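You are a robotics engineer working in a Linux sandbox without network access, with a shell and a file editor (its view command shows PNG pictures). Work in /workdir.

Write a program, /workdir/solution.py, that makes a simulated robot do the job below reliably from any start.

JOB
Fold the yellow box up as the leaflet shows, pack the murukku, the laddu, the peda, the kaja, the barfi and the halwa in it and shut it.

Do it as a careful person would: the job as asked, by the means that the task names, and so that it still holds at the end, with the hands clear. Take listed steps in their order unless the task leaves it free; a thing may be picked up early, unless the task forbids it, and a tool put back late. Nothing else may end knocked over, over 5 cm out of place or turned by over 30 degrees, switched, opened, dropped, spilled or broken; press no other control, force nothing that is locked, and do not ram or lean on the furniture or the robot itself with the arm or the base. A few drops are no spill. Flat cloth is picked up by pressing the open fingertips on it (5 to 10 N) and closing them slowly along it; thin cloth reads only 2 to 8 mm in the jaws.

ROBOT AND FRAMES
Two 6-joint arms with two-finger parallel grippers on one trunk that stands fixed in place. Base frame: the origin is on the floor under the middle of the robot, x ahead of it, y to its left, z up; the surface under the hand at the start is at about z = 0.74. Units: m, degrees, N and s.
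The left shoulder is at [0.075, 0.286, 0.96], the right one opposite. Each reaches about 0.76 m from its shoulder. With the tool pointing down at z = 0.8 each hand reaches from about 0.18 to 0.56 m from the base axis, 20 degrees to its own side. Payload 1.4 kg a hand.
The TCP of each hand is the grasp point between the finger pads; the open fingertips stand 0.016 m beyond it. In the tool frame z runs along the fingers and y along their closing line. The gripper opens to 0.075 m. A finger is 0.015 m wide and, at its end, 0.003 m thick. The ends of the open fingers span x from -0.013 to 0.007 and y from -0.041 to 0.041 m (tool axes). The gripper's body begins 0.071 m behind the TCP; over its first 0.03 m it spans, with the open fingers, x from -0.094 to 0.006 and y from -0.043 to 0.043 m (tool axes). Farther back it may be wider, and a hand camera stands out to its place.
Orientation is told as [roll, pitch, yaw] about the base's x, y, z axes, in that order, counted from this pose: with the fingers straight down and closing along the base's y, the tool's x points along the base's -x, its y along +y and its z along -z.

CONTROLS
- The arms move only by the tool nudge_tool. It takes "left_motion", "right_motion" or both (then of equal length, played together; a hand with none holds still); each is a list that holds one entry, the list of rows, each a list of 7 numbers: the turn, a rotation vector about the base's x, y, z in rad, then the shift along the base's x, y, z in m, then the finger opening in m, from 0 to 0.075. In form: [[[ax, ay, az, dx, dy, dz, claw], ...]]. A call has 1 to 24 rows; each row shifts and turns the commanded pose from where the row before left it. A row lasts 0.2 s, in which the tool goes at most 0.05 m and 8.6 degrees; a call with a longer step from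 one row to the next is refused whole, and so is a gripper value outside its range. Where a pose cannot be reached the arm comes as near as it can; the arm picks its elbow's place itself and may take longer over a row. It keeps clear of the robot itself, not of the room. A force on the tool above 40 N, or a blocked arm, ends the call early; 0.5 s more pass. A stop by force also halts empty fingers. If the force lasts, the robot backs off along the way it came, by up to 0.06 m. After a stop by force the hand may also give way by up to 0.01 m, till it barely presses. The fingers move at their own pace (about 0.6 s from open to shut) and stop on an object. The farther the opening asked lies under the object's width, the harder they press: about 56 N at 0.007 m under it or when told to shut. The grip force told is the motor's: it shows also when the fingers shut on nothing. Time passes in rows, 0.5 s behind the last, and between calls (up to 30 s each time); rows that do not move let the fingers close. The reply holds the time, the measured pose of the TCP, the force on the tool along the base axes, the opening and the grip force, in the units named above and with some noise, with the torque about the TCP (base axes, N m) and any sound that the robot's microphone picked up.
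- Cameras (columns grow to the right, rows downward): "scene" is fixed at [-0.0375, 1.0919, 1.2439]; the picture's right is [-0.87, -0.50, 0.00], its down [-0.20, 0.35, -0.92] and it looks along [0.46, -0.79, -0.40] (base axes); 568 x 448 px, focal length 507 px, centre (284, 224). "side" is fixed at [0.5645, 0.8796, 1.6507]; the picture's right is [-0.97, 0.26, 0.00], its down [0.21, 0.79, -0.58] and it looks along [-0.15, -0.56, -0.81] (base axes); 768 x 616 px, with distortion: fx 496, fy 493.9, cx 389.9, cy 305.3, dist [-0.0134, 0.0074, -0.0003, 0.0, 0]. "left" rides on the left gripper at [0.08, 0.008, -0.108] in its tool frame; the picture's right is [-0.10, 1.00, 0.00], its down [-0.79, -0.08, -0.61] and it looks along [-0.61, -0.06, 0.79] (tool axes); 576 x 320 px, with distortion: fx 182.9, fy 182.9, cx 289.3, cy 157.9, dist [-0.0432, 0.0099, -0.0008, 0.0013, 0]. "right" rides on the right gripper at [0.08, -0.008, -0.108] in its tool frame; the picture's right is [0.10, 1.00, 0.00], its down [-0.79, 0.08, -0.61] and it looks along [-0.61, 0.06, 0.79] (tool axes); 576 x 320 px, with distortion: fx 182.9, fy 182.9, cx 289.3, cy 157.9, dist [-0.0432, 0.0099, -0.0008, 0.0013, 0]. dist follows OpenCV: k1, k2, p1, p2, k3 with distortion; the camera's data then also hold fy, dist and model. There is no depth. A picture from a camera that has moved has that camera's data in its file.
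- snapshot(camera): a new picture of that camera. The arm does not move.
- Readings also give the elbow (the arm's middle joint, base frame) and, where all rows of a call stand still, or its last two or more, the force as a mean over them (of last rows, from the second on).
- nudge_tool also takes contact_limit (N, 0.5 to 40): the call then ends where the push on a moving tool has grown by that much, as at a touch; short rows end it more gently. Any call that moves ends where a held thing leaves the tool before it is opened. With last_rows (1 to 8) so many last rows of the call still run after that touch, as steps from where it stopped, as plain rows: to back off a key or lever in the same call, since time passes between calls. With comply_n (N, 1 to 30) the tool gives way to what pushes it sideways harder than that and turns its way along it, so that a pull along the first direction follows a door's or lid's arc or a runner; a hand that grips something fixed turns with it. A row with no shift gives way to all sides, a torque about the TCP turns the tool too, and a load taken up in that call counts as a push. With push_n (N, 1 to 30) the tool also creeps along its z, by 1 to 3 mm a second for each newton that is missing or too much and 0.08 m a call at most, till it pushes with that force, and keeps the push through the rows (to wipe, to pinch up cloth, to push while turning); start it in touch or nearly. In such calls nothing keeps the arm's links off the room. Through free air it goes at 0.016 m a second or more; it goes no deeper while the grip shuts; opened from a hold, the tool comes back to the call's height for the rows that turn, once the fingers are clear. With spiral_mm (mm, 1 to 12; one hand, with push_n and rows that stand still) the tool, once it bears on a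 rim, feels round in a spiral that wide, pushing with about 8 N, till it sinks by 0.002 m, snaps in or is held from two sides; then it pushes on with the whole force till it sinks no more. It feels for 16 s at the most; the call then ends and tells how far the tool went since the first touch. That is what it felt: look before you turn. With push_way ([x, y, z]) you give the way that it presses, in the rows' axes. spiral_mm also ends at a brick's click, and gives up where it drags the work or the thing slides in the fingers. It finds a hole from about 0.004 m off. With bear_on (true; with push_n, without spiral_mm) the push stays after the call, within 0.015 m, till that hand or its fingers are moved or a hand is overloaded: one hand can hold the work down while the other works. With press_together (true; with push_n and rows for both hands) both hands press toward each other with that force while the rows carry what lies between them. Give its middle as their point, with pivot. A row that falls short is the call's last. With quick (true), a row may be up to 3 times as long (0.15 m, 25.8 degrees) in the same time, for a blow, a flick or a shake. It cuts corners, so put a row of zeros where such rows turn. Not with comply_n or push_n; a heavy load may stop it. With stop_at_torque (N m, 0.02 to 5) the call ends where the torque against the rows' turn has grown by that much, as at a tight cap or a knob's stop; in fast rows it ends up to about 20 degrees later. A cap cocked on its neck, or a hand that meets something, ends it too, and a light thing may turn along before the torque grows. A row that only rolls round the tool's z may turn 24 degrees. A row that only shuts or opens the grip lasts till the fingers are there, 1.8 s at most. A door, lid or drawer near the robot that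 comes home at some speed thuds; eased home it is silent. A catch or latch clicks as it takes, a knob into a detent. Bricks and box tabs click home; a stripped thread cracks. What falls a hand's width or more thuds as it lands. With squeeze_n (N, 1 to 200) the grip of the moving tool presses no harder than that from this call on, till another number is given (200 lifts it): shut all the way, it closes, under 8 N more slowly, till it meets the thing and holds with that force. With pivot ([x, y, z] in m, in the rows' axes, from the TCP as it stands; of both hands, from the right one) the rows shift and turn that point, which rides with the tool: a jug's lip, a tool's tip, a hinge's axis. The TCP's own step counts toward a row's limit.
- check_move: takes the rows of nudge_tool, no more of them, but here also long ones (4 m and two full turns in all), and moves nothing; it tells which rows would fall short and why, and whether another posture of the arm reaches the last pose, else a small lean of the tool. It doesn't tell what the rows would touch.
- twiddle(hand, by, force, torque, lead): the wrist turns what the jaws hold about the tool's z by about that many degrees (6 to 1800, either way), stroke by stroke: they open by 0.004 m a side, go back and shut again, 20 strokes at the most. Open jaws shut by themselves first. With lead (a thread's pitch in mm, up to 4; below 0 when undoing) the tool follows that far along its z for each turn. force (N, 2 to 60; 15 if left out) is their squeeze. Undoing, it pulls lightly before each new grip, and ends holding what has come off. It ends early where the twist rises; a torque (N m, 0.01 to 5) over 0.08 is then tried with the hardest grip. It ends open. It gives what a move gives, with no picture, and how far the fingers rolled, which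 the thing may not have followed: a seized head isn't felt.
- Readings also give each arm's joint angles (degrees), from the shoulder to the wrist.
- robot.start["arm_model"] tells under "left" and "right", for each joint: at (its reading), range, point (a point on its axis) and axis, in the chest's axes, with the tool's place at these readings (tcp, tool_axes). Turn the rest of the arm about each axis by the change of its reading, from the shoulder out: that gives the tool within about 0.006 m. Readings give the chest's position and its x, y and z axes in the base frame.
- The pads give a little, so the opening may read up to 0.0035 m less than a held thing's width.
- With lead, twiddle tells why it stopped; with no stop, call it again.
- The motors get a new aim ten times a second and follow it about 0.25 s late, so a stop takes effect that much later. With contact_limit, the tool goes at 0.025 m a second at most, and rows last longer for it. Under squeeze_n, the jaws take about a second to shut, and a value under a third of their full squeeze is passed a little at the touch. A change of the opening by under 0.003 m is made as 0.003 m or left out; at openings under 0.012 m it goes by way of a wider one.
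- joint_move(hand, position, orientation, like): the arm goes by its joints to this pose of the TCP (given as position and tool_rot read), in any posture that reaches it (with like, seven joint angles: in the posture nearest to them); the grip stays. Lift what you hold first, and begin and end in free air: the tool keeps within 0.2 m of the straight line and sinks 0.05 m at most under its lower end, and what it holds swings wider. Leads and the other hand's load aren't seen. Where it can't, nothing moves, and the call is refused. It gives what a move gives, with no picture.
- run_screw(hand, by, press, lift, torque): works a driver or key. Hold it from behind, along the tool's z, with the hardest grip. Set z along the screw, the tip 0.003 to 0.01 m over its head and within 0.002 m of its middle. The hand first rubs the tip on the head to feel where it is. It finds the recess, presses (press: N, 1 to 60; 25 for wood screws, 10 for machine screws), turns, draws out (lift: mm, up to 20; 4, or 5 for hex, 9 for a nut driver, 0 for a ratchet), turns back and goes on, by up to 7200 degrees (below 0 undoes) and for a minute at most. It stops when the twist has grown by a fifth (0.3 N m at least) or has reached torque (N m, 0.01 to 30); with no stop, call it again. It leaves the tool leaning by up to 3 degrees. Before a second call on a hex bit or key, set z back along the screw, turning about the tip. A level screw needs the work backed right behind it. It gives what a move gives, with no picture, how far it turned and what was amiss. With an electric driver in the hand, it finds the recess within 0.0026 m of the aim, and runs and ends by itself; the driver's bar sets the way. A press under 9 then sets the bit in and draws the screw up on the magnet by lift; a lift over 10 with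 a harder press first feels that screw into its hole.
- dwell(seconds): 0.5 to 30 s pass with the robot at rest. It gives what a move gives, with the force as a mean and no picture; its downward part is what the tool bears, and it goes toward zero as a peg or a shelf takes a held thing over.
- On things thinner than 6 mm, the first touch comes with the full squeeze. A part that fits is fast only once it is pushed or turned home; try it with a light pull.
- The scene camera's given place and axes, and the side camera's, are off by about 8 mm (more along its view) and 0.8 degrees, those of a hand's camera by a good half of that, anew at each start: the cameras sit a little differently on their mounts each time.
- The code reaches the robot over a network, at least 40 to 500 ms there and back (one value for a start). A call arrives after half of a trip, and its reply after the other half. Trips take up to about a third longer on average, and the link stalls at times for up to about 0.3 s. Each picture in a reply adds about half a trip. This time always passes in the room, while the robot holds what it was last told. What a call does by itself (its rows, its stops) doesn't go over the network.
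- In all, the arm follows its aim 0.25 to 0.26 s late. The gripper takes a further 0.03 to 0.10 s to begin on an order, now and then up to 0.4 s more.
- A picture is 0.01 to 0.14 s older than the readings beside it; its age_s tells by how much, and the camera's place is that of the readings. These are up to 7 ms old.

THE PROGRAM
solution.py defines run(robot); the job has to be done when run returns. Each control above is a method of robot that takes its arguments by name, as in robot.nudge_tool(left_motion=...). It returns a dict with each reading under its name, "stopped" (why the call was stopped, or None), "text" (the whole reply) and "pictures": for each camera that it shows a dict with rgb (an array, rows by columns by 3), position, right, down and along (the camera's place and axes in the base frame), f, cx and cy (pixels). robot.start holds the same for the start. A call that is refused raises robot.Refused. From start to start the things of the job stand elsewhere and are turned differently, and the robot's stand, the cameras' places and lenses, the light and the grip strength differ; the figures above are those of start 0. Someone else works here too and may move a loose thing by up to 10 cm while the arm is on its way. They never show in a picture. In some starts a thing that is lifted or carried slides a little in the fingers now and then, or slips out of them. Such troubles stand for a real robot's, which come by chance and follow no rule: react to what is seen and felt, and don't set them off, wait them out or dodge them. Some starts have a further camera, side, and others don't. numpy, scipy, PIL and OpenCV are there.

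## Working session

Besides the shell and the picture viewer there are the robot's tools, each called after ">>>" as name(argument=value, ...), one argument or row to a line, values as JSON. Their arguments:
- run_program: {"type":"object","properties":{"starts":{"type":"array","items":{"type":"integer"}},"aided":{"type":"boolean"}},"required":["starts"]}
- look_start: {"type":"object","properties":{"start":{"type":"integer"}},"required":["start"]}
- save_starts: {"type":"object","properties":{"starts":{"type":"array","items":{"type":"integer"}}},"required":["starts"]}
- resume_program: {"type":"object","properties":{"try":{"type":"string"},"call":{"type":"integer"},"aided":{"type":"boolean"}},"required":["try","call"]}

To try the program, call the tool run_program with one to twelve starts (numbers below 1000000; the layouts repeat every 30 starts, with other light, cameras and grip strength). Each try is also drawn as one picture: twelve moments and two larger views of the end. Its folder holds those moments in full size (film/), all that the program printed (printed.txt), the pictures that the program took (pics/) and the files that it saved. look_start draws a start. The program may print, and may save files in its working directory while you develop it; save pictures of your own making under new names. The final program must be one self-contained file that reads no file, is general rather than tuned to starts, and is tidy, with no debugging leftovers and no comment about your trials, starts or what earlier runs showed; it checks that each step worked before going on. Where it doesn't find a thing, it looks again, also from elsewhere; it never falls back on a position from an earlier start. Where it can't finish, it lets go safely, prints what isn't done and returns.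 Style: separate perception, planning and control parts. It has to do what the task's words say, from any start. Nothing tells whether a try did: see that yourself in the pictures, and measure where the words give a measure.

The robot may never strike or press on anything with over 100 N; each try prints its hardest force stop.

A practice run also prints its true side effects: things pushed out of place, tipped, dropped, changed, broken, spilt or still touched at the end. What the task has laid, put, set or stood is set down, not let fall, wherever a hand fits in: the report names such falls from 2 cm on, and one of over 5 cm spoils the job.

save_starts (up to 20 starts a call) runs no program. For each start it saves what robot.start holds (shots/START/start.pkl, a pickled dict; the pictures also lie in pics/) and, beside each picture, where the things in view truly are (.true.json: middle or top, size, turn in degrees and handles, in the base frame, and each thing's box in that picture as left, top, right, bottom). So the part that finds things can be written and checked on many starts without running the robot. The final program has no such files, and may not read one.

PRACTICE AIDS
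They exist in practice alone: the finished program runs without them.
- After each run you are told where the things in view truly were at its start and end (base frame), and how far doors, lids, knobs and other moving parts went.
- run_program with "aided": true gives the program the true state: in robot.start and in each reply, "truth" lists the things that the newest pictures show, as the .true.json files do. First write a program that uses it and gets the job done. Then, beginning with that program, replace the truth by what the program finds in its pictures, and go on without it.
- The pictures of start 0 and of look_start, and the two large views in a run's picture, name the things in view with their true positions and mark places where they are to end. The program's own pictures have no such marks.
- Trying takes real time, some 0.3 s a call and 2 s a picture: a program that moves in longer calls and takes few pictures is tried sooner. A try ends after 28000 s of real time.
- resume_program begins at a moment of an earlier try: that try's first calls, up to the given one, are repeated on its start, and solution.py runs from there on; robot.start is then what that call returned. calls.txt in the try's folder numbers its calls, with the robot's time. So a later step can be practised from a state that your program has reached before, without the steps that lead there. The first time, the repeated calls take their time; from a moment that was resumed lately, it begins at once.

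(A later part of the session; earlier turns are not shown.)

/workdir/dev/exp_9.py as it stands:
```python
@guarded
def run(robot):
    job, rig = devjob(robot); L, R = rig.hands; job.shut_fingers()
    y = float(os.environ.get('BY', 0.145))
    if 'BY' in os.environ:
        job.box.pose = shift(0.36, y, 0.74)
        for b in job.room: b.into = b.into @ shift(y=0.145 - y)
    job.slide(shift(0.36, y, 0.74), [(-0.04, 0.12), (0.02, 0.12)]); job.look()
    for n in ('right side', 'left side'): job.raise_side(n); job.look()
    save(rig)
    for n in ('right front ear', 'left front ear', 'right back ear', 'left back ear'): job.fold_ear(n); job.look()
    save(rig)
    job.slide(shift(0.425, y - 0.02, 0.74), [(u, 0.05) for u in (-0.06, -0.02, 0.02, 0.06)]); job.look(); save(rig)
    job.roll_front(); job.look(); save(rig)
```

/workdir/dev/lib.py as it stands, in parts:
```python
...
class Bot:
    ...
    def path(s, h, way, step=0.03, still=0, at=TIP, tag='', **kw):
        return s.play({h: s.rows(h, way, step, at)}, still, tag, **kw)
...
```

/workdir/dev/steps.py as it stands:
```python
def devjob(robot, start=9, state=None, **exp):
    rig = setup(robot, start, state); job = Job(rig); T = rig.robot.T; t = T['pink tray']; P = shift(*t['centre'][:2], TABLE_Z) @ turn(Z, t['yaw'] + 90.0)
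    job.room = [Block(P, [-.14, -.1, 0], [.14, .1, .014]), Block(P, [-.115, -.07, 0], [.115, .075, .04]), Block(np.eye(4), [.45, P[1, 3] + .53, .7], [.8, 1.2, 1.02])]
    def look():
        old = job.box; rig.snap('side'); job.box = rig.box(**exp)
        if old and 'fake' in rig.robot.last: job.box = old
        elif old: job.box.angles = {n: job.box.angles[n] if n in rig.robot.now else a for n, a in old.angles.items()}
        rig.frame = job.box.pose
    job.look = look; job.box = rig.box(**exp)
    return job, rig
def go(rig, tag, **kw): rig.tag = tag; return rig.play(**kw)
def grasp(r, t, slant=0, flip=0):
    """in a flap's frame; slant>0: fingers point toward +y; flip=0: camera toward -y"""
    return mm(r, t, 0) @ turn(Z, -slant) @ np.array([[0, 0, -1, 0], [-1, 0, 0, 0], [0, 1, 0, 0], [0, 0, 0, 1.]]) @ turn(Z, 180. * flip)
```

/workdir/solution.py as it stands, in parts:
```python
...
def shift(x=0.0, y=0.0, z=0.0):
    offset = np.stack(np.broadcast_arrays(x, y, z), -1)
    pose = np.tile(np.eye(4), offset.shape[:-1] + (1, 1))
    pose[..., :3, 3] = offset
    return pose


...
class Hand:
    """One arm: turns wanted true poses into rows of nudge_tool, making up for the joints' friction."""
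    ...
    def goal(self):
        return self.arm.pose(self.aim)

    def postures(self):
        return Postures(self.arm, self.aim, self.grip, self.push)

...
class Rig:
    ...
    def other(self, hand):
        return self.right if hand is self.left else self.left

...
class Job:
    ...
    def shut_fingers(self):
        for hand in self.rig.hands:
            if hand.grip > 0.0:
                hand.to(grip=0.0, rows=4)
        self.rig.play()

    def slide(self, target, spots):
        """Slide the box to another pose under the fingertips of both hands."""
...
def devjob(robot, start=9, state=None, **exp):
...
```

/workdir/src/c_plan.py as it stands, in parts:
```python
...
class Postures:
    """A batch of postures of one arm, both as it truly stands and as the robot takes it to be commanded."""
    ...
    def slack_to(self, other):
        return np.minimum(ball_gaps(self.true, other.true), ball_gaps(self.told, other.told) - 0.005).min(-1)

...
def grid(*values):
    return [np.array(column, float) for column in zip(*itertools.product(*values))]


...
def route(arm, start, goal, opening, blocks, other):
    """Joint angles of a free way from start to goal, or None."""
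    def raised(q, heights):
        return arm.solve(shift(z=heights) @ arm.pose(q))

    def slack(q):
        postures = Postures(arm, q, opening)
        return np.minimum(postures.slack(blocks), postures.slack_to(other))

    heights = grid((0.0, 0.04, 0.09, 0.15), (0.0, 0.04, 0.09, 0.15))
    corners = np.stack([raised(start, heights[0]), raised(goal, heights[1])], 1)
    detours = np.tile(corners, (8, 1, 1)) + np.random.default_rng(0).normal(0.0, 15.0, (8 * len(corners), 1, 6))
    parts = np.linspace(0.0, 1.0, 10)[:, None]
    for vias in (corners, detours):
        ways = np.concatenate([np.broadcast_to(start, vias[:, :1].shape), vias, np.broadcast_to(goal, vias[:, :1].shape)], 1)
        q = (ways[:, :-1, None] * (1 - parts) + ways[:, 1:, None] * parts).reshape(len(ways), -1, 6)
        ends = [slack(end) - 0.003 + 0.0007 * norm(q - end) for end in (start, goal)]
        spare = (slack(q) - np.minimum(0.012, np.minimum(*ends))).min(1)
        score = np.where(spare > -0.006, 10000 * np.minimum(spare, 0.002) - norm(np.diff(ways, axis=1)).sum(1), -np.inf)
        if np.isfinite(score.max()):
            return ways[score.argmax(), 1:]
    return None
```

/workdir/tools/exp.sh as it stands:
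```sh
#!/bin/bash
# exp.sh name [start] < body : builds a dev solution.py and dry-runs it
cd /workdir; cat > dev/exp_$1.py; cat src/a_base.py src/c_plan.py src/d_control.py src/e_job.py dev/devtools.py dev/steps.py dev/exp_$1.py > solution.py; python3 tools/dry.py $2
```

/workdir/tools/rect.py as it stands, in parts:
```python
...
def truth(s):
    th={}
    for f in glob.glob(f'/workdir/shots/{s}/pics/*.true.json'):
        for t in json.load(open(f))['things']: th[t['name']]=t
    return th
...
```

View /workdir/runs/018_start9/film.png

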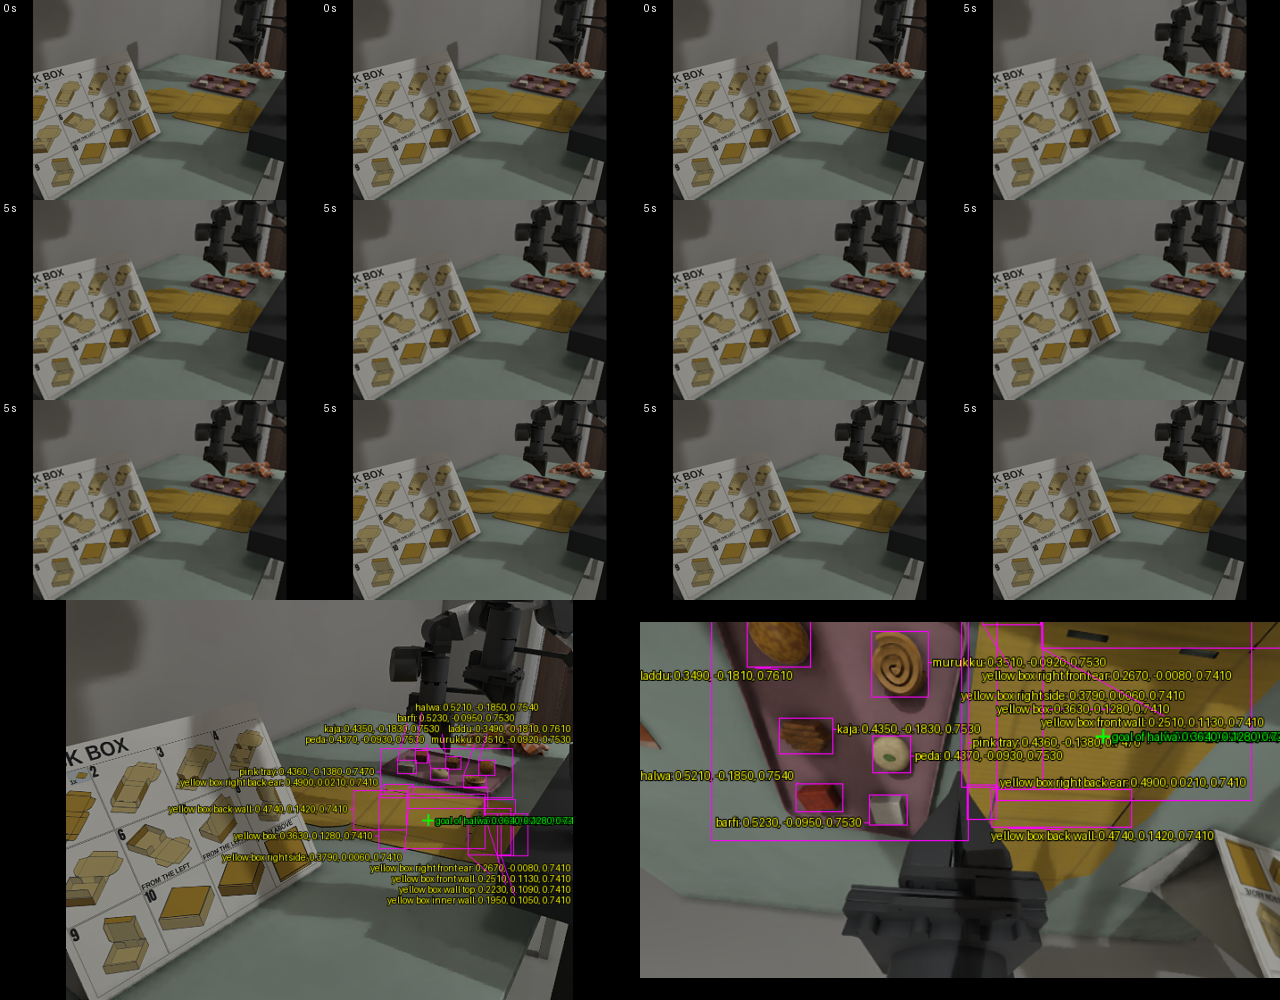

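```bash
cd /workdir && cat > /tmp/a.py <<'E'
import sys,os,pickle
sys.path.insert(0,'/workdir/tools'); from rect import truth
S={}; exec(compile(open('/workdir/solution.py').read(),'/workdir/solution.py','exec'),S); globals().update(S)
os.chdir('/tmp/dry')
class Fake:
    Refused=RuntimeError
    start=pickle.load(open(f'/workdir/shots/9/start.pkl','rb')); start['truth']=list(truth(9).values())
    n=0
    def nudge_tool(f,**kw):
        f.n+=1
        if f.n==2: raise SystemExit
        return {'stopped':None,'t':0,'left_moment':0,'right_moment':0,'fake':1}
read=Hand.read
def rd(h,r):
    if 'fake' in r: h.q=h.aim; h.opening=h.grip
    else: read(h,r)
Hand.read=rd
job,rig=devjob(Fake()); job.shut_fingers()
add=Hand.add_row
def ad(h,q,p):
    add(h,q,p); a=h.postures(); b=rig.other(h).postures()
    D=cdist(a.told[:,:3],b.told[:,:3])-a.told[:,3:]-b.told[:,3]; i,j=np.unravel_index(D.argmin(),D.shape)
    print(len(h.rows),h.name,q,h.goal()[:3,3]*1000,round(D.min()*1000),i,j,a.told[i]*1000,b.told[j]*1000)
Hand.add_row=ad
job.slide(shift(0.36, .145, 0.74), [(-0.04, 0.12), (0.02, 0.12)])
E
python3 /tmp/a.py; cat dev/exp_probe.py; cat runs/017_start9/log.txt | cut -c1-260
```

```text
1 right [14.3 13.  97.9 69.3 89.4 13.1] [ 334.8 -217.8  929.4] 140 40 40 [ 442.6 -202.9 1112.    37. ] [ 357.9   -6.2 1120.1   37. ]
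2 right [17.4 19.  91.7 69.6 89.4 15.5] [ 354.7 -192.9  922.4] 123 42 41 [ 399.9 -193.7 1179.2   40. ] [ 357.6   -5.9 1160.1   30. ]
3 right [20.5 25.  85.6 69.9 89.4 17.9] [ 371.8 -166.1  912.6] 101 42 40 [ 417.7 -166.3 1169.4   40. ] [ 357.9   -6.2 1120.1   37. ]
4 right [23.6 31.  79.4 70.2 89.3 20.3] [ 385.8 -137.7  900. ] 78 42 40 [ 432.4 -137.1 1157.1   40. ] [ 357.9   -6.2 1120.1   37. ]
5 right [26.8 37.  73.2 70.5 89.3 22.6] [ 396.4 -108.   885. ] 56 43 40 [ 398.8 -129.2 1148.    40. ] [ 357.9   -6.2 1120.1   37. ]
6 right [29.9 43.1 67.1 70.8 89.2 25. ] [403.1 -77.7 867.5] 30 43 40 [ 407.4 -100.4 1130.6   40. ] [ 357.9   -6.2 1120.1   37. ]
7 right [33.  49.1 60.9 71.1 89.2 27.4] [405.9 -47.3 847.9] 8 43 40 [ 412.2  -71.3 1111.2   40. ] [ 357.9   -6.2 1120.1   37. ]
8 right [36.1 55.1 54.7 71.4 89.1 29.8] [404.7 -17.2 826.3] -5 44 40 [ 372.5  -71.9 1095.2   40. ] [ 357.9   -6.2 1120.1   37. ]
9 right [39.3 61.1 48.6 71.7 89.1 32.2] [399.4  11.9 803. ] -13 44 40 [ 370.9  -45.9 1072.1   40. ] [ 357.9   -6.2 1120.1   37. ]
import re
def run(robot):
    rig = setup(robot, 9); L, R = rig.hands; rng = np.random.default_rng(int(L.q[1] * 100) % 1000); out = []
    for h in rig.hands: h.arm.errors = h.arm.errors * 0
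    def rows(h, poses, g):
        last = h.sent; rr = []
        for P in poses: P = P @ shift(z=-TIP); rr.append([*np.radians(turn_between(last, P)), *(P - last)[:3, 3], g]); last = P
        return [np.array(rr).tolist()]
    L.to(shift(0.36, 0.3, 0.92) @ lean(20)); R.to(shift(0.36, -0.3, 0.92) @ lean(20)); rig.play(); shown = 0
    while len(out) < 170:
        k = len(out); mode = 'hand' if k < 110 else 'stand'
        if k == 55 and L.grip: L.to(grip=0.0, rows=4); R.to(grip=0.0, rows=4); rig.play()
        a = lean(rng.uniform(0, 40), rng.uniform(-35, 15), rng.uniform(-110, 110)); b = lean(rng.uniform(0, 40), rng.uniform(-15, 35), rng.uniform(-110, 110))
        if mode == 'hand': B = shift(0.42, -0.02, 0.82) @ b; p = np.array([0.42 + rng.uniform(-.1, .1), 0.26, 0.82 + rng.uniform(-.06, .06)]); d = np.array([0, -0.28, 0])
        else: B = R.goal(); p = np.array([0.42, rng.uniform(0, 0.45), rng.uniform(0.75, 0.92)]); d = np.array([-0.27, 0, 0])
        A0, A1 = shift(*p) @ a, shift(*(p + d)) @ a
        if min(L.arm.room(L.arm.solve(between(A0, A1))).min(), R.arm.room(R.arm.solve(B))) < 3: continue
        path = [A0, A0, *between(A0, A1, 0.015)]
        r = robot.check_move(left_motion=rows(L, path, L.grip), right_motion=rows(R, [R.goal()] + [B] * (len(path) - 1), L.grip))
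        out.append((mode, L.grip, path, B, r['text']))
    pickle.dump(out, open('probe.pkl', 'wb'))
#1  l 20,171,180 e -1,-1,-1 0d F 2,-0,1 g75 r -59,-424,180 e -0,2,-0 0d F 1,1,1 g75 | 363,128,0 y8 t0 
#2  l 20,171,180 e -1,-2,-2 0d F 2,-1,1 g0 r -59,-424,180 e -1,2,-1 0d F 2,0,0 g0 |  
```

```bash
cd /workdir && python3 - <<'E'
s=open('src/c_plan.py').read()
s=s.replace("""    heights = grid((0.0, 0.04, 0.09, 0.15), (0.0, 0.04, 0.09, 0.15))
""","""    if Postures(arm, goal, opening).slack_to(other) < -0.002:
        return None
    heights = grid((0.0, 0.04, 0.09, 0.15), (0.0, 0.04, 0.09, 0.15))
""")
open('src/c_plan.py','w').write(s)
E
cp dev/exp_9.py /tmp/e.py; tools/exp.sh 9 < /tmp/e.py; grep PLAN /tmp/dry/log.txt
```

```text
calls 171
PLAN raise the right side right 2.88 [(np.int64(0), np.float64(0.94)), (np.int64(202), np.float64(0.93))]
PLAN raise the left side left 2.96 [(np.int64(0), np.float64(1.0)), (np.int64(91), np.float64(0.96))]
PLAN fold the right front ear right 2.98 [(np.int64(20), np.float64(1.0)), (np.int64(143), np.float64(0.98))]
PLAN fold the left front ear left 2.98 [(np.int64(15), np.float64(1.0)), (np.int64(253), np.float64(0.98))]
PLAN fold the right back ear right 2.87 [(np.int64(58), np.float64(0.87)), (np.int64(199), np.float64(1.0))]
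PLAN fold the left back ear left 2.98 [(np.int64(17), np.float64(1.0)), (np.int64(185), np.float64(0.98))]
PLAN roll the front wall left 2.47 [(np.int64(2), np.float64(0.57)), (np.int64(472), np.float64(0.9))]
```

>>> run_program(
  starts=[9],
  aided=true,
)

```text
start 9: the program ran to its end; ended at 246 s after 120 calls; force stops 0; side effects: none; picture: runs/019_start9/film.png
truly, at the start (base frame, m): yellow box middle [0.363, 0.128, 0.741], turned -82.0 degrees; murukku middle [0.351, -0.092, 0.753], turned -106.0 degrees; yellow box inside top [0.364, 0.128, 0.743], turned -82.0 degrees; laddu middle [0.349, -0.181, 0.761], turned -99.0 degrees; peda middle [0.437, -0.093, 0.753], turned -92.0 degrees; kaja middle [0.435, -0.183, 0.753], turned -85.0 degrees; barfi middle [0.523, -0.095, 0.753], turned -78.0 degrees; halwa middle [0.521, -0.185, 0.754], turned -71.0 degrees; yellow box right front ear middle [0.267, -0.008, 0.741], turned to -0.0 degrees (shut 90.0, open 0.0); yellow box front wall middle [0.251, 0.113, 0.741], turned to -0.0 degrees (shut 90.0, open 0.0); yellow box wall top middle [0.223, 0.109, 0.741], turned to -0.0 degrees (shut 90.0, open 0.0); yellow box inner wall middle [0.195, 0.105, 0.741], turned to -0.0 degrees (shut 90.0, open 0.0); yellow box right side middle [0.379, 0.006, 0.741], turned to 0.0 degrees (shut 90.0, open 0.0); pink tray middle [0.436, -0.138, 0.747], turned -91.0 degrees; dishcloth middle [0.356, -0.447, 0.759], its own corners [[0.314, -0.424, 0.741], [0.311, -0.503, 0.747], [0.453, -0.494, 0.742], [0.5, -0.372, 0.741]], 27% lying open; yellow box left front ear middle [0.235, 0.234, 0.741], turned to -0.0 degrees (shut 90.0, open 0.0)
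truly, at the end (base frame, m): yellow box middle [0.409, 0.127, 0.742], turned -87.0 degrees; murukku middle [0.351, -0.092, 0.753], turned -106.0 degrees; yellow box inside top [0.411, 0.127, 0.743], turned -87.0 degrees; laddu middle [0.349, -0.181, 0.761], turned -99.0 degrees; peda middle [0.437, -0.093, 0.753], turned -92.0 degrees; kaja middle [0.435, -0.183, 0.753], turned -85.0 degrees; barfi middle [0.523, -0.095, 0.753], turned -78.0 degrees; halwa middle [0.521, -0.185, 0.754], turned -71.0 degrees; yellow box left side middle [0.404, 0.233, 0.765], turned to 68.8 degrees (shut 90.0, open 0.0); yellow box right side middle [0.413, 0.026, 0.767], turned to 79.0 degrees (shut 90.0, open 0.0); yellow box right front ear middle [0.301, 0.02, 0.766], turned to -1.4 degrees (shut 90.0, open 0.0); yellow box left front ear middle [0.312, 0.203, 0.775], turned to 70.1 degrees (shut 90.0, open 0.0); yellow box left back ear middle [0.498, 0.212, 0.775], turned to 70.3 degrees (shut 90.0, open 0.0); yellow box front wall middle [0.297, 0.122, 0.742], turned to 0.0 degrees (shut 90.0, open 0.0); yellow box wall top middle [0.268, 0.121, 0.742], turned to 0.5 degrees (shut 90.0, open 0.0); yellow box right back ear middle [0.502, 0.057, 0.772], turned to 75.9 degrees (shut 90.0, open 0.0)
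truly, parts that move: yellow box right front ear turns from 90 (shut) to 0 (open) degrees: -0 at the start, -3.4 to 14.1 on the way, -1.4 at the end; yellow box front wall turns from 90 (shut) to 0 (open) degrees: -0 at the start, -4.3 to 0.1 on the way, 0 at the end; yellow box wall top turns from 90 (shut) to 0 (open) degrees: -0 at the start, -0 to 1.7 on the way, 0.5 at the end; yellow box inner wall turns from 90 (shut) to 0 (open) degrees: -0 at the start, -0 to 1.5 on the way, 1.3 at the end; yellow box right side turns from 90 (shut) to 0 (open) degrees: 0 at the start, 0 to 136.2 on the way, 79 at the end; yellow box left front ear turns from 90 (shut) to 0 (open) degrees: -0 at the start, -2.7 to 135.3 on the way, 70.1 at the end; yellow box left side turns from 90 (shut) to 0 (open) degrees: 0 at the start, 0 to 135.9 on the way, 68.8 at the end; yellow box left back ear turns from 90 (shut) to 0 (open) degrees: 0 at the start, -2.7 to 135.8 on the way, 70.3 at the end
FAIL the hands have no room to roll the front wall
```

```bash
cd /workdir && cat runs/019_start9/log.txt | cut -c1-200 | sed 's/np\.[a-z0-9]*//g'
```

```text
#1 shut_fingers l -108,-81,194 e -0,-0,0 0d F -0,-1,0 g0 r -101,-358,193 e 0,-0,0 0d F -0,0,0 g0 | 363,128,0 y8 t0 
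#2 bring l 20,120,63 e -3,-1,1 0d F 0,-1,-0 g0 |  
#3 bring r 20,-120,63 e -2,-2,1 0d F -3,-2,0 g0 |  
#4 slide l 36,133,3 e -0,-1,-1 0d F -2,1,2 g0 r 2,-104,3 e 3,-2,-2 0d F 5,-1,4 g0 | 361,140,0 y3 t0 
#5 slide l 36,133,73 e -2,-1,-2 1d F 1,0,-1 g0 r 2,-104,73 e -2,-2,-8 1d F -1,0,-1 g0 | 361,141,1 y2 t0 
PLAN raise the right side right 2.7 [((0), (0.76)), ((202), (0.93))]
#7 bring l -30,25,65 e -2,1,-2 1d F 2,-1,-1 g0 |  
#8 bring r -30,-160,50 e -4,-2,-7 1d F 2,3,-1 g0 |  
#9 hold_and_reach l -30,25,5 e -4,2,-2 1d F -1,4,21 g0 | 361,141,0 y2 t0 
#10 raise_side l -30,25,5 e -5,2,-2 1d F -1,10,21 g0 r -30,-152,0 e -4,-1,0 1d F -1,-15,1 g0 |  
#11 13/24 t6.0 r -30,-151,12 e -4,-1,-3 1d F 2,-14,-3 g0 | rs=10.6 
#12 23/24 t6.4 r -30,-149,20 e -4,-3,-8 1d F 0,-14,-2 g0 | rs=15.2 
#13 24/24 t7.4 r -30,-148,21 e -4,-3,-5 2d F 1,-16,-2 g0 | rs=19.5 
#14 24/24 t8.1 r -30,-148,21 e -4,-2,-2 2d F 0,-15,-1 g0 | rs=22.7 
#15 24/24 t8.5 r -30,-148,21 e -5,3,7 1d F -0,-14,2 g0 | rs=35 
#16 raise_side l -30,25,5 e -4,-4,-2 1d F -0,3,20 g0 r -30,-168,21 e -0,6,-7 2d F 2,2,-1 g0 | 362,135,0 y3 t0 rs=11.5 
#17 raise_side l -30,25,5 e -4,-3,-3 1d F 0,6,19 g0 r -30,-152,0 e -2,-6,-0 1d F -0,-12,4 g0 |  
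#18 13/38 t6.0 r -30,-149,12 e -2,-5,-0 1d F 1,-10,-0 g0 | rs=26 
#19 24/38 t6.2 r -30,-145,21 e -1,-5,-3 1d F 1,-10,-1 g0 | rs=34 
#20 31/38 t6.9 r -30,-142,26 e -2,-1,2 1d F 1,-8,0 g0 | rs=49 
#21 38/38 t6.8 r -30,-138,31 e -1,3,3 1d F -0,-7,1 g0 | rs=59 
#22 raise_side l -30,25,5 e -3,-3,-2 1d F -0,2,17 g0 r -30,-168,31 e -3,2,-6 1d F 2,2,-1 g0 | rs=28 
#23 raise_side l -30,25,5 e -4,-3,-2 1d F -1,5,19 g0 r -30,-149,3 e -3,-5,2 1d F -1,-11,5 g0 | rs=29 
#24 16/122 t5.0 r -30,-143,16 e -2,-2,0 1d F -0,-8,3 g0 | rs=45 
#25 31/122 t5.1 r -30,-134,26 e -1,3,1 1d F -0,-7,0 g0 | rs=64 
#26 51/122 t4.6 r -30,-119,35 e -1,6,-2 1d F -2,-6,-2 g0 | rs=85 
#27 74/122 t3.9 r -30,-100,38 e -2,-3,-5 1d F -2,-5,-2 g0 | rs=97 
#28 92/122 t4.3 r -30,-88,36 e -3,-12,-3 2d F -2,-7,0 g0 | rs=100 
#29 95/122 t5.9 r -30,-87,35 e -3,-10,-4 2d F -2,-7,1 g0 | rs=109 
#30 103/122 t7.0 r -30,-82,33 e -3,-11,-2 2d F -1,-5,1 g0 | rs=116 
#31 110/122 t7.0 r -30,-78,31 e -3,-9,-3 2d F -2,-6,4 g0 | rs=127 
#32 122/122 t7.0 r -30,-73,25 e -3,-10,-1 2d F -2,-7,5 g0 | rbe=-1.2 rfe=-1.2 rs=135 
#33 122/122 t7.0 r -30,-73,25 e -3,-10,-1 2d F -2,-7,5 g0 | rbe=-2.2 rfe=-2.2 rs=136 
#34 122/122 t7.0 r -30,-73,25 e -3,-10,-1 2d F -2,-6,6 g0 | rbe=-2.7 rfe=-2.7 
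#35 122/122 t7.0 r -30,-73,25 e -3,-10,-1 3d F -2,-7,4 g0 | rbe=-3.1 rfe=-3.2 
#36 122/122 t7.0 r -30,-73,25 e -3,-10,-1 2d F -3,-6,5 g0 | rbe=-3.4 rfe=-3.4 
#37 raise_side l -30,25,5 e -3,-4,-2 1d F -1,1,19 g0 r -30,-136,35 e -2,-3,-7 1d F 2,2,-1 g0 | rbe=-1.1 rfe=-1.1 rs=80 
#38 let_go l -30,25,65 e -1,-3,2 1d F -0,-1,-2 g0 r -30,-136,75 e 0,-1,-1 0d F -0,1,-1 g0 | 362,135,1 y3 t0 
PLAN raise the left side left 2.96 [((0), (1.0)), ((90), (0.96))]
#40 bring r -60,-25,65 e -1,-3,0 1d F 0,-0,1 g0 |  
#41 bring l -30,160,50 e -2,-2,-1 0d F -2,0,1 g0 |  
#42 hold_and_reach r -60,-25,5 e -2,-3,-1 0d F -2,-1,18 g0 | 362,135,0 y3 t0 
#43 raise_side l -30,152,0 e -3,1,-1 1d F -2,15,4 g0 r -60,-25,5 e -4,-3,-2 1d F -1,-10,18 g0 |  
#44 13/24 t6.0 l -30,151,12 e -2,1,-2 1d F 0,13,-3 g0 | ls=13.3 
#45 24/24 t6.2 l -30,148,21 e -2,1,-3 1d F -1,15,-1 g0 | ls=22.5 
#46 24/24 t6.7 l -30,148,21 e -3,0,-1 1d F 0,14,-0 g0 | ls=25 
#47 raise_side l -30,168,20 e -2,-2,-2 0d F -1,0,1 g0 r -60,-25,5 e -2,-3,-1 0d F -2,-3,18 g0 | 362,135,0 y2 t0 ls=7.4 
#48 raise_side l -30,152,0 e -2,1,-1 1d F -3,11,4 g0 r -60,-25,5 e -3,-3,-2 0d F -1,-8,18 g0 | ls=7.3 
#49 13/36 t6.0 l -30,150,12 e -2,1,-1 1d F 0,10,-2 g0 | ls=20.9 
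#50 24/36 t6.2 l -30,146,21 e -2,0,-2 1d F -0,7,-2 g0 | ls=32 
#51 35/36 t6.5 l -30,140,29 e -2,-1,-1 0d F -0,6,-2 g0 | ls=44 
#52 raise_side l -30,168,29 e -4,-1,-1 1d F 1,-1,-1 g0 r -60,-25,5 e -2,-3,-1 0d F -0,-1,18 g0 | ls=18.6 
#53 raise_side l -30,150,1 e 0,1,-0 0d F -3,11,4 g0 r -60,-25,5 e -3,-3,-1 1d F 0,-6,19 g0 | ls=18.3 
#54 16/125 t5.0 l -30,144,14 e 0,0,-1 0d F 0,8,-1 g0 | ls=35 
#55 31/125 t5.1 l -30,136,24 e 0,-0,-1 0d F 0,6,-2 g0 | ls=51 
#56 46/125 t5.2 l -30,125,32 e -0,-1,-1 0d F 0,5,-0 g0 | ls=67 
#57 62/125 t5.2 l -30,111,37 e -0,-3,-2 1d F -1,5,-2 g0 | ls=84 
#58 83/125 t5.0 l -30,95,38 e -0,-2,-2 1d F -2,6,-1 g0 | ls=102 
#59 108/125 t4.8 l -30,81,32 e -1,0,-1 0d F -2,4,2 g0 | ls=124 
#60 125/125 t4.7 l -30,73,25 e -1,2,2 0d F -2,4,4 g0 | lbe=-1.3 lfe=-1.3 ls=135 
#61 125/125 t5.1 l -30,73,25 e -1,2,1 0d F -2,5,6 g0 | lbe=-2.7 lfe=-2.7 ls=136 
#62 raise_side l -30,136,34 e -4,-0,-1 1d F 2,-1,-0 g0 r -60,-25,5 e -2,-2,-1 0d F -1,-1,20 g0 | lbe=-1.1 lfe=-1.1 ls=75 
#63 let_go l -30,136,74 e -0,-1,4 0d F 0,-0,-1 g0 r -60,-25,65 e -3,-2,-7 1d F 0,-0,-1 g0 | 362,135,1 y2 t0 
SAVED 64
PLAN fold the right front ear right 2.98 [((20), (1.0)), ((143), (0.98))]
#65 bring l 60,50,64 e -1,-0,3 1d F -2,1,-0 g0 |  
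#66 bring r -112,-138,75 e 0,-4,-4 1d F 1,3,-0 g0 |  
#67 hold_and_reach l 60,50,4 e -2,-0,-1 0d F -0,1,18 g0 | 362,135,0 y2 t0 
#68 fold_ear r -112,-138,25 e 2,-2,1 0d F -1,-0,1 g0 |  
#69 7/40 t1.5 r -126,-121,28 e 8,4,3 2d F -1,-3,0 g0 | rfe=8.7 rs=89 
#70 14/40 t1.5 r -129,-97,32 e 9,-3,3 1d F -1,-4,0 g0 | rfe=14.1 rs=97 
#71 20/40 t1.5 r -118,-77,36 e -1,-20,1 4d F -3,-6,-0 g0 | 362,135,1 y2 t0 fw=-1.9 rfe=13.9 rs=104 wt=1.0 
#72 21/40 t4.0 r -115,-74,36 e 0,-15,5 3d F -4,-6,1 g0 | 362,135,2 y2 t1 bw=0.8 fw=-3.5 iw=1.2 rfe=13.2 rs=110 wt=1.5 
#73 24/40 t4.0 r -105,-67,37 e 14,-17,10 4d F -1,-5,2 g0 | bw=1.0 fw=-4.3 iw=1.5 rfe=11.2 rs=116 wt=1.7 
#74 34/40 t3.0 r -75,-62,38 e -9,-14,7 3d F -5,-3,3 g0 | 362,135,0 y2 t0 bw=0 fw=0 iw=1.4 rfe=1.5 rs=117 wt=0.9 
#75 39/40 t4.0 r -61,-68,37 e -17,-21,10 5d F -7,-2,4 g0 | 365,133,0 y4 t0 iw=1.3 rfe=1.4 rs=108 
#76 fold_ear r -129,-108,80 e 2,-2,-3 1d F -0,-1,0 g0 | rfe=-1.4 rs=74 wt=0 
#77 let_go l 60,50,64 e -3,-2,-4 1d F 0,0,-2 g0 | 365,133,1 y4 t0 
PLAN fold the left front ear left 2.98 [((14), (1.0)), ((253), (0.98))]
#79 bring r 20,-50,64 e -0,1,4 1d F -2,-3,-1 g0 |  
#80 bring l -111,141,70 e -1,-1,-0 1d F 2,-0,-0 g0 |  
#81 hold_and_reach r 20,-50,4 e -2,-1,-1 0d F -1,-1,18 g0 | 365,133,0 y4 t0 
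#82 fold_ear l -111,141,20 e -6,2,-1 1d F 1,-0,2 g0 | lfe=-0.8 
#83 7/40 t1.5 l -126,124,25 e 5,-1,1 1d F 2,0,0 g0 | lfe=8.3 ls=85 
#84 14/40 t1.5 l -129,101,31 e 7,-3,1 1d F -1,1,1 g0 | lfe=19.3 ls=95 
#85 21/40 t1.0 l -116,77,38 e -11,15,-1 4d F -1,4,0 g0 | lfe=19.5 
#86 23/40 t3.2 l -109,72,39 e 4,-4,2 0d F -2,1,0 g0 | lfe=62 ls=91 
#87 31/40 t2.6 l -83,65,41 e 2,-1,1 0d F -2,1,-0 g0 | lfe=102 ls=90 
#88 40/40 t2.2 l -59,73,39 e -2,2,-1 1d F -2,1,-0 g0 | lfe=135 ls=72 
#89 fold_ear l -119,80,87 e 1,-2,-1 0d F 0,-0,-1 g0 | lfe=70 
#90 let_go r 20,-50,64 e -3,-1,-10 1d F 0,0,-1 g0 | 365,133,1 y4 t0 ls=70 
PLAN fold the right back ear right 2.87 [((58), (0.87)), ((199), (1.0))]
#92 bring l 60,50,63 e -2,0,-3 0d F 0,0,1 g0 |  
#93 bring r 117,-128,74 e -3,-3,-11 1d F 3,2,-1 g0 |  
#94 hold_and_reach l 60,50,3 e -1,1,0 0d F 1,0,19 g0 | 365,133,0 y4 t0 
#95 fold_ear r 117,-128,24 e 1,-2,3 0d F 0,-0,1 g0 |  
#96 9/40 t1.5 r 125,-107,30 e 2,3,6 1d F -3,-2,0 g0 | rbe=7.2 rs=82 
#97 18/40 t0.7 r 117,-82,37 e 6,-5,1 1d F -1,-3,0 g0 | rbe=29 rs=87 
#98 24/40 t1.6 r 106,-71,40 e 2,-1,-7 0d F 5,2,-0 g0 | rbe=63 rs=90 
#99 31/40 t1.9 r 88,-64,42 e -2,-4,-11 2d F 5,2,0 g0 | rbe=112 rs=92 
#100 39/40 t1.5 r 63,-70,41 e 4,-7,-7 1d F 4,3,1 g0 | rbe=146 rs=85 
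#101 fold_ear r 113,-78,88 e -0,-1,-8 1d F -2,-0,-1 g0 | rbe=76 rs=79 
#102 let_go l 60,50,63 e -2,0,-6 1d F 0,-0,-1 g0 | 365,133,1 y4 t0 
PLAN fold the left back ear left 2.98 [((17), (1.0)), ((187), (0.98))]
#104 bring r -20,-50,63 e -3,-3,-11 2d F 4,3,-0 g0 |  
#105 bring l 113,139,68 e 1,3,4 1d F -2,0,-0 g0 |  
#106 hold_and_reach r -20,-50,3 e -1,-1,-0 1d F -1,-2,19 g0 | 365,133,0 y4 t0 
#107 fold_ear l 113,139,18 e 1,3,2 1d F 0,0,1 g0 |  
#108 6/40 t1.5 l 124,120,25 e 2,-2,5 1d F -3,2,0 g0 | lbe=3.4 
#109 15/40 t1.1 l 124,95,34 e 0,1,1 1d F -2,2,-0 g0 | lbe=14.5 ls=88 
#110 22/40 t1.1 l 109,76,41 e 0,2,-9 0d F 4,0,0 g0 | lbe=50 ls=91 
#111 28/40 t1.6 l 90,69,43 e -5,3,-9 1d F 4,1,0 g0 | lbe=102 ls=84 
#112 38/40 t0.9 l 63,73,42 e -2,3,-6 1d F 3,-0,1 g0 | lbe=136 ls=73 
#113 fold_ear l 115,81,89 e -2,-2,-6 1d F 1,-1,-1 g0 | lbe=70 ls=69 
#114 let_go r -20,-50,63 e -2,-3,-8 1d F 0,-0,-2 g0 | 365,133,1 y4 t0 
SAVED 115
#116 bring r -60,-50,63 e 0,-4,-9 1d F 2,3,-1 g0 |  
#117 bring l -20,50,64 e -3,1,-4 1d F 1,-1,-2 g0 |  
#118 slide l 43,39,4 e 3,-4,-2 1d F -3,1,3 g0 r -4,-58,3 e 5,-2,-1 1d F -4,-1,2 g0 | 409,127,0 y3 t0 
#119 slide l 43,39,74 e -2,-2,-4 1d F 1,-0,-1 g0 r -4,-58,73 e 1,-5,-11 2d F -1,0,-1 g0 | 409,127,1 y3 t0 
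SAVED 120
```

View /workdir/runs/019_start9/film.png

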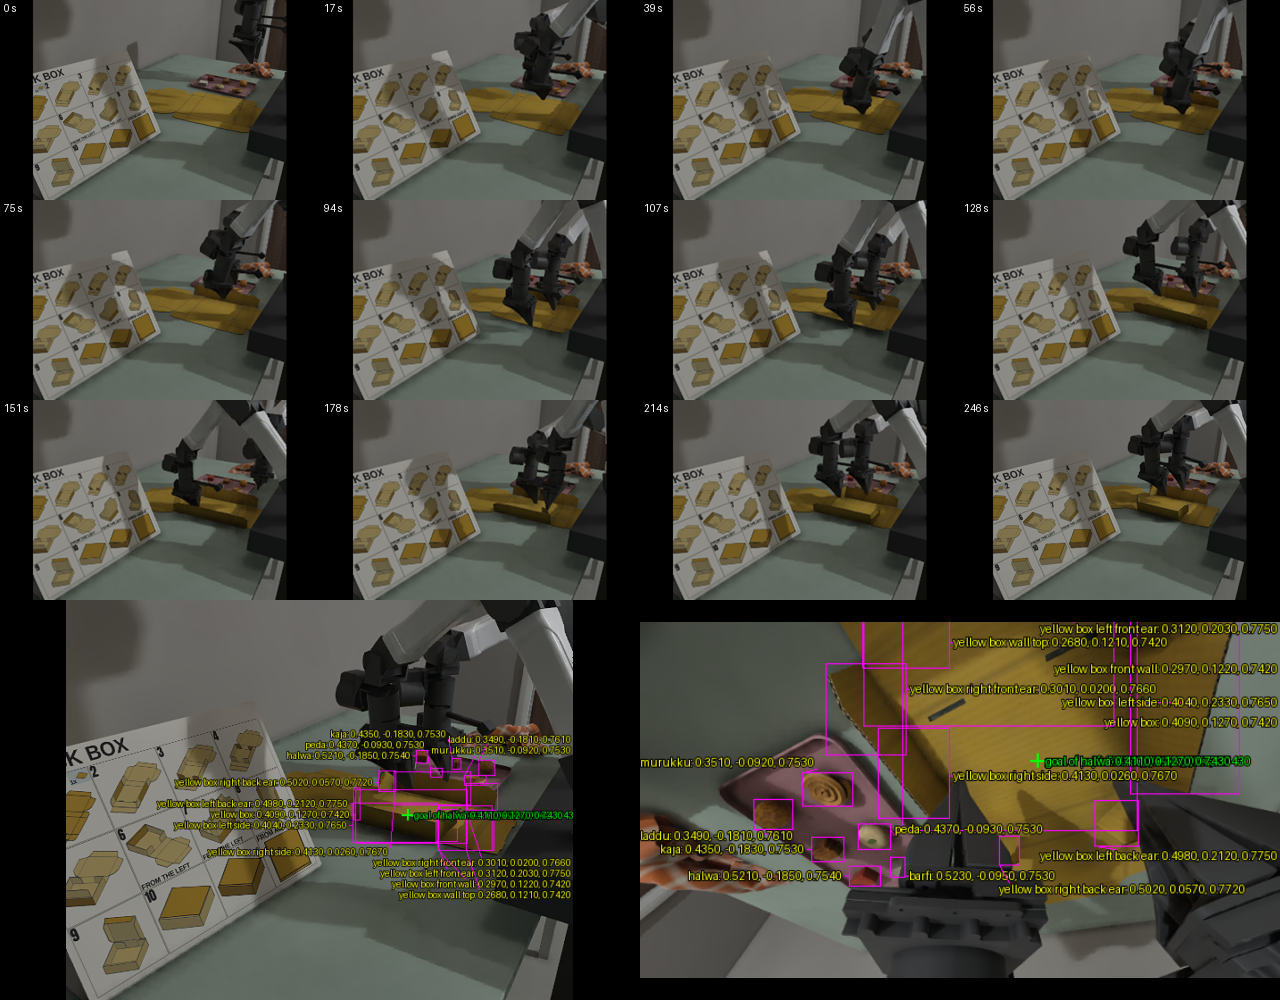

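```bash
cd /workdir
cat > /tmp/a.py <<'E'
import pickle,numpy as np
np.set_printoptions(precision=2,suppress=True,linewidth=200)
D=pickle.load(open('runs/019_start9/data.pkl','rb'))
for hand in('left','right'):
    print(hand)
    for n,q,aim,cmd,way,F,M,tag in D:
        if n==hand and tag in('bring','let_go'): print(tag[:3],q.round(),(cmd-q),way.round(1))
E
python3 /tmp/a.py
```

```text
left
bri [  7.  29. 106.  48.  89.  14.] [-0.35  1.34  0.65 -1.2  -0.68 -1.05] [-1.  1.  1. -1. -1. -1.]
bri [ 15.  11. 135.  19.  81.  48.] [ 0.1  -1.3   1.07 -1.34 -0.95  1.07] [ 1. -1.  1. -1. -1.  1.]
let [ 15.  11. 135.  18.  80.  49.] [-0.1  -0.97 -0.92  0.91  0.25 -0.68] [-0.4 -1.  -1.   1.  -1.  -0.4]
bri [  0.  23. 120.  41.  88.   3.] [-0.57  1.13 -1.25  0.87  0.62 -1.4 ] [-1.  1. -1.  1.  1. -1.]
let [  4.  20. 116.  47.  88.   6.] [-0.48 -0.53 -0.61  0.03 -0.32 -0.9 ] [-1.  -1.  -1.   1.   0.1 -1. ]
bri [10. 39. 90. 51. 76. 11.] [-0.1   1.65 -1.26  0.71 -1.17  0.52] [ 1.  1. -1.  1. -1.  1.]
let [ 9. 41. 89. 51. 75. 11.] [-0.03 -1.76 -0.87  0.71 -0.27 -0.56] [ 0.2 -1.  -1.   1.  -1.   0.2]
bri [ 23.  -2. 144.  41.  90. -74.] [-0.21 -1.15  0.97 -0.87  0.69 -1.65] [ 1. -1.  1. -1.  1. -1.]
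bri [15. 43. 84. 57. 90. 18.] [-0.13  0.8   0.56 -0.54  0.56  0.65] [ 0.4  1.   1.  -1.   1.   1. ]
let [15. 44. 83. 57. 90. 18.] [-0.18 -2.06 -0.59  0.54  0.54 -0.2 ] [ 0.1 -1.  -1.   1.   1.   0.1]
bri [ 2. 49. 70. 64. 90.  6.] [ 0.03  1.84 -1.41  0.99  0.1  -1.  ] [-1.  1. -1.  1.  1. -1.]
bri [ 13.  26. 114.  40.  76.  16.] [-0.05 -1.62  0.74 -0.82 -1.09  0.17] [ 1. -1.  1. -1. -1.  1.]
right
bri [39. 60. 50. 71. 89. 32.] [ 0.25  1.89 -2.54  1.34 -0.51  1.02] [ 1.  1. -1.  1. -1.  1.]
bri [40. 43. 87. 52. 88. 39.] [-0.41 -2.07  1.08 -1.19 -0.95 -0.81] [-1. -1.  1. -1. -1. -1.]
let [42. 44. 78. 58. 88. 42.] [-0.17 -1.36 -0.64  0.54 -0.91 -0.7 ] [-1.  -1.  -1.   1.  -0.9 -1. ]
bri [50. 44. 83. 45. 79. 78.] [ 0.2   1.23  0.67 -1.18 -0.86  1.27] [ 1.  1.  1. -1. -1.  1.]
let [49. 45. 83. 44. 79. 79.] [-0.02 -1.81 -1.06  0.6  -0.25 -0.46] [-0.9 -1.  -1.   1.  -1.  -0.9]
bri [ 60.  33.  98.  52.  89. -41.] [ 0.54 -1.79  0.92  0.53  0.79 -0.91] [ 1. -1.  1.  1.  1. -1.]
bri [42. 61. 50. 62. 78. 40.] [-0.31  1.53 -0.99  0.65 -0.94  1.01] [-1.  1. -1.  1. -1.  1.]
let [42. 62. 49. 62. 77. 40.] [-0.07 -2.43 -0.41  0.53 -0.26 -0.3 ] [-1.  -1.  -1.   1.  -1.  -0.7]
bri [29. 56. 60. 50. 84. 63.] [-0.02 -2.3   1.1  -0.98  0.75  1.34] [-1. -1.  1. -1.  1.  1.]
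bri [47. 59. 55. 69. 89. 74.] [ 0.15 -2.42  1.02  0.58  0.87  0.96] [ 1. -1.  1.  1.  1.  1.]
let [47. 58. 55. 69. 89. 74.] [-0.19 -1.95 -0.99  0.75  0.48 -0.22] [-0.8 -1.  -1.   1.   1.  -0.8]
bri [51. 51. 69. 62. 89. 77.] [ 0.32 -2.36  1.46 -1.15  0.31  0.9 ] [ 1.  -1.   1.  -1.   0.8  1. ]
```

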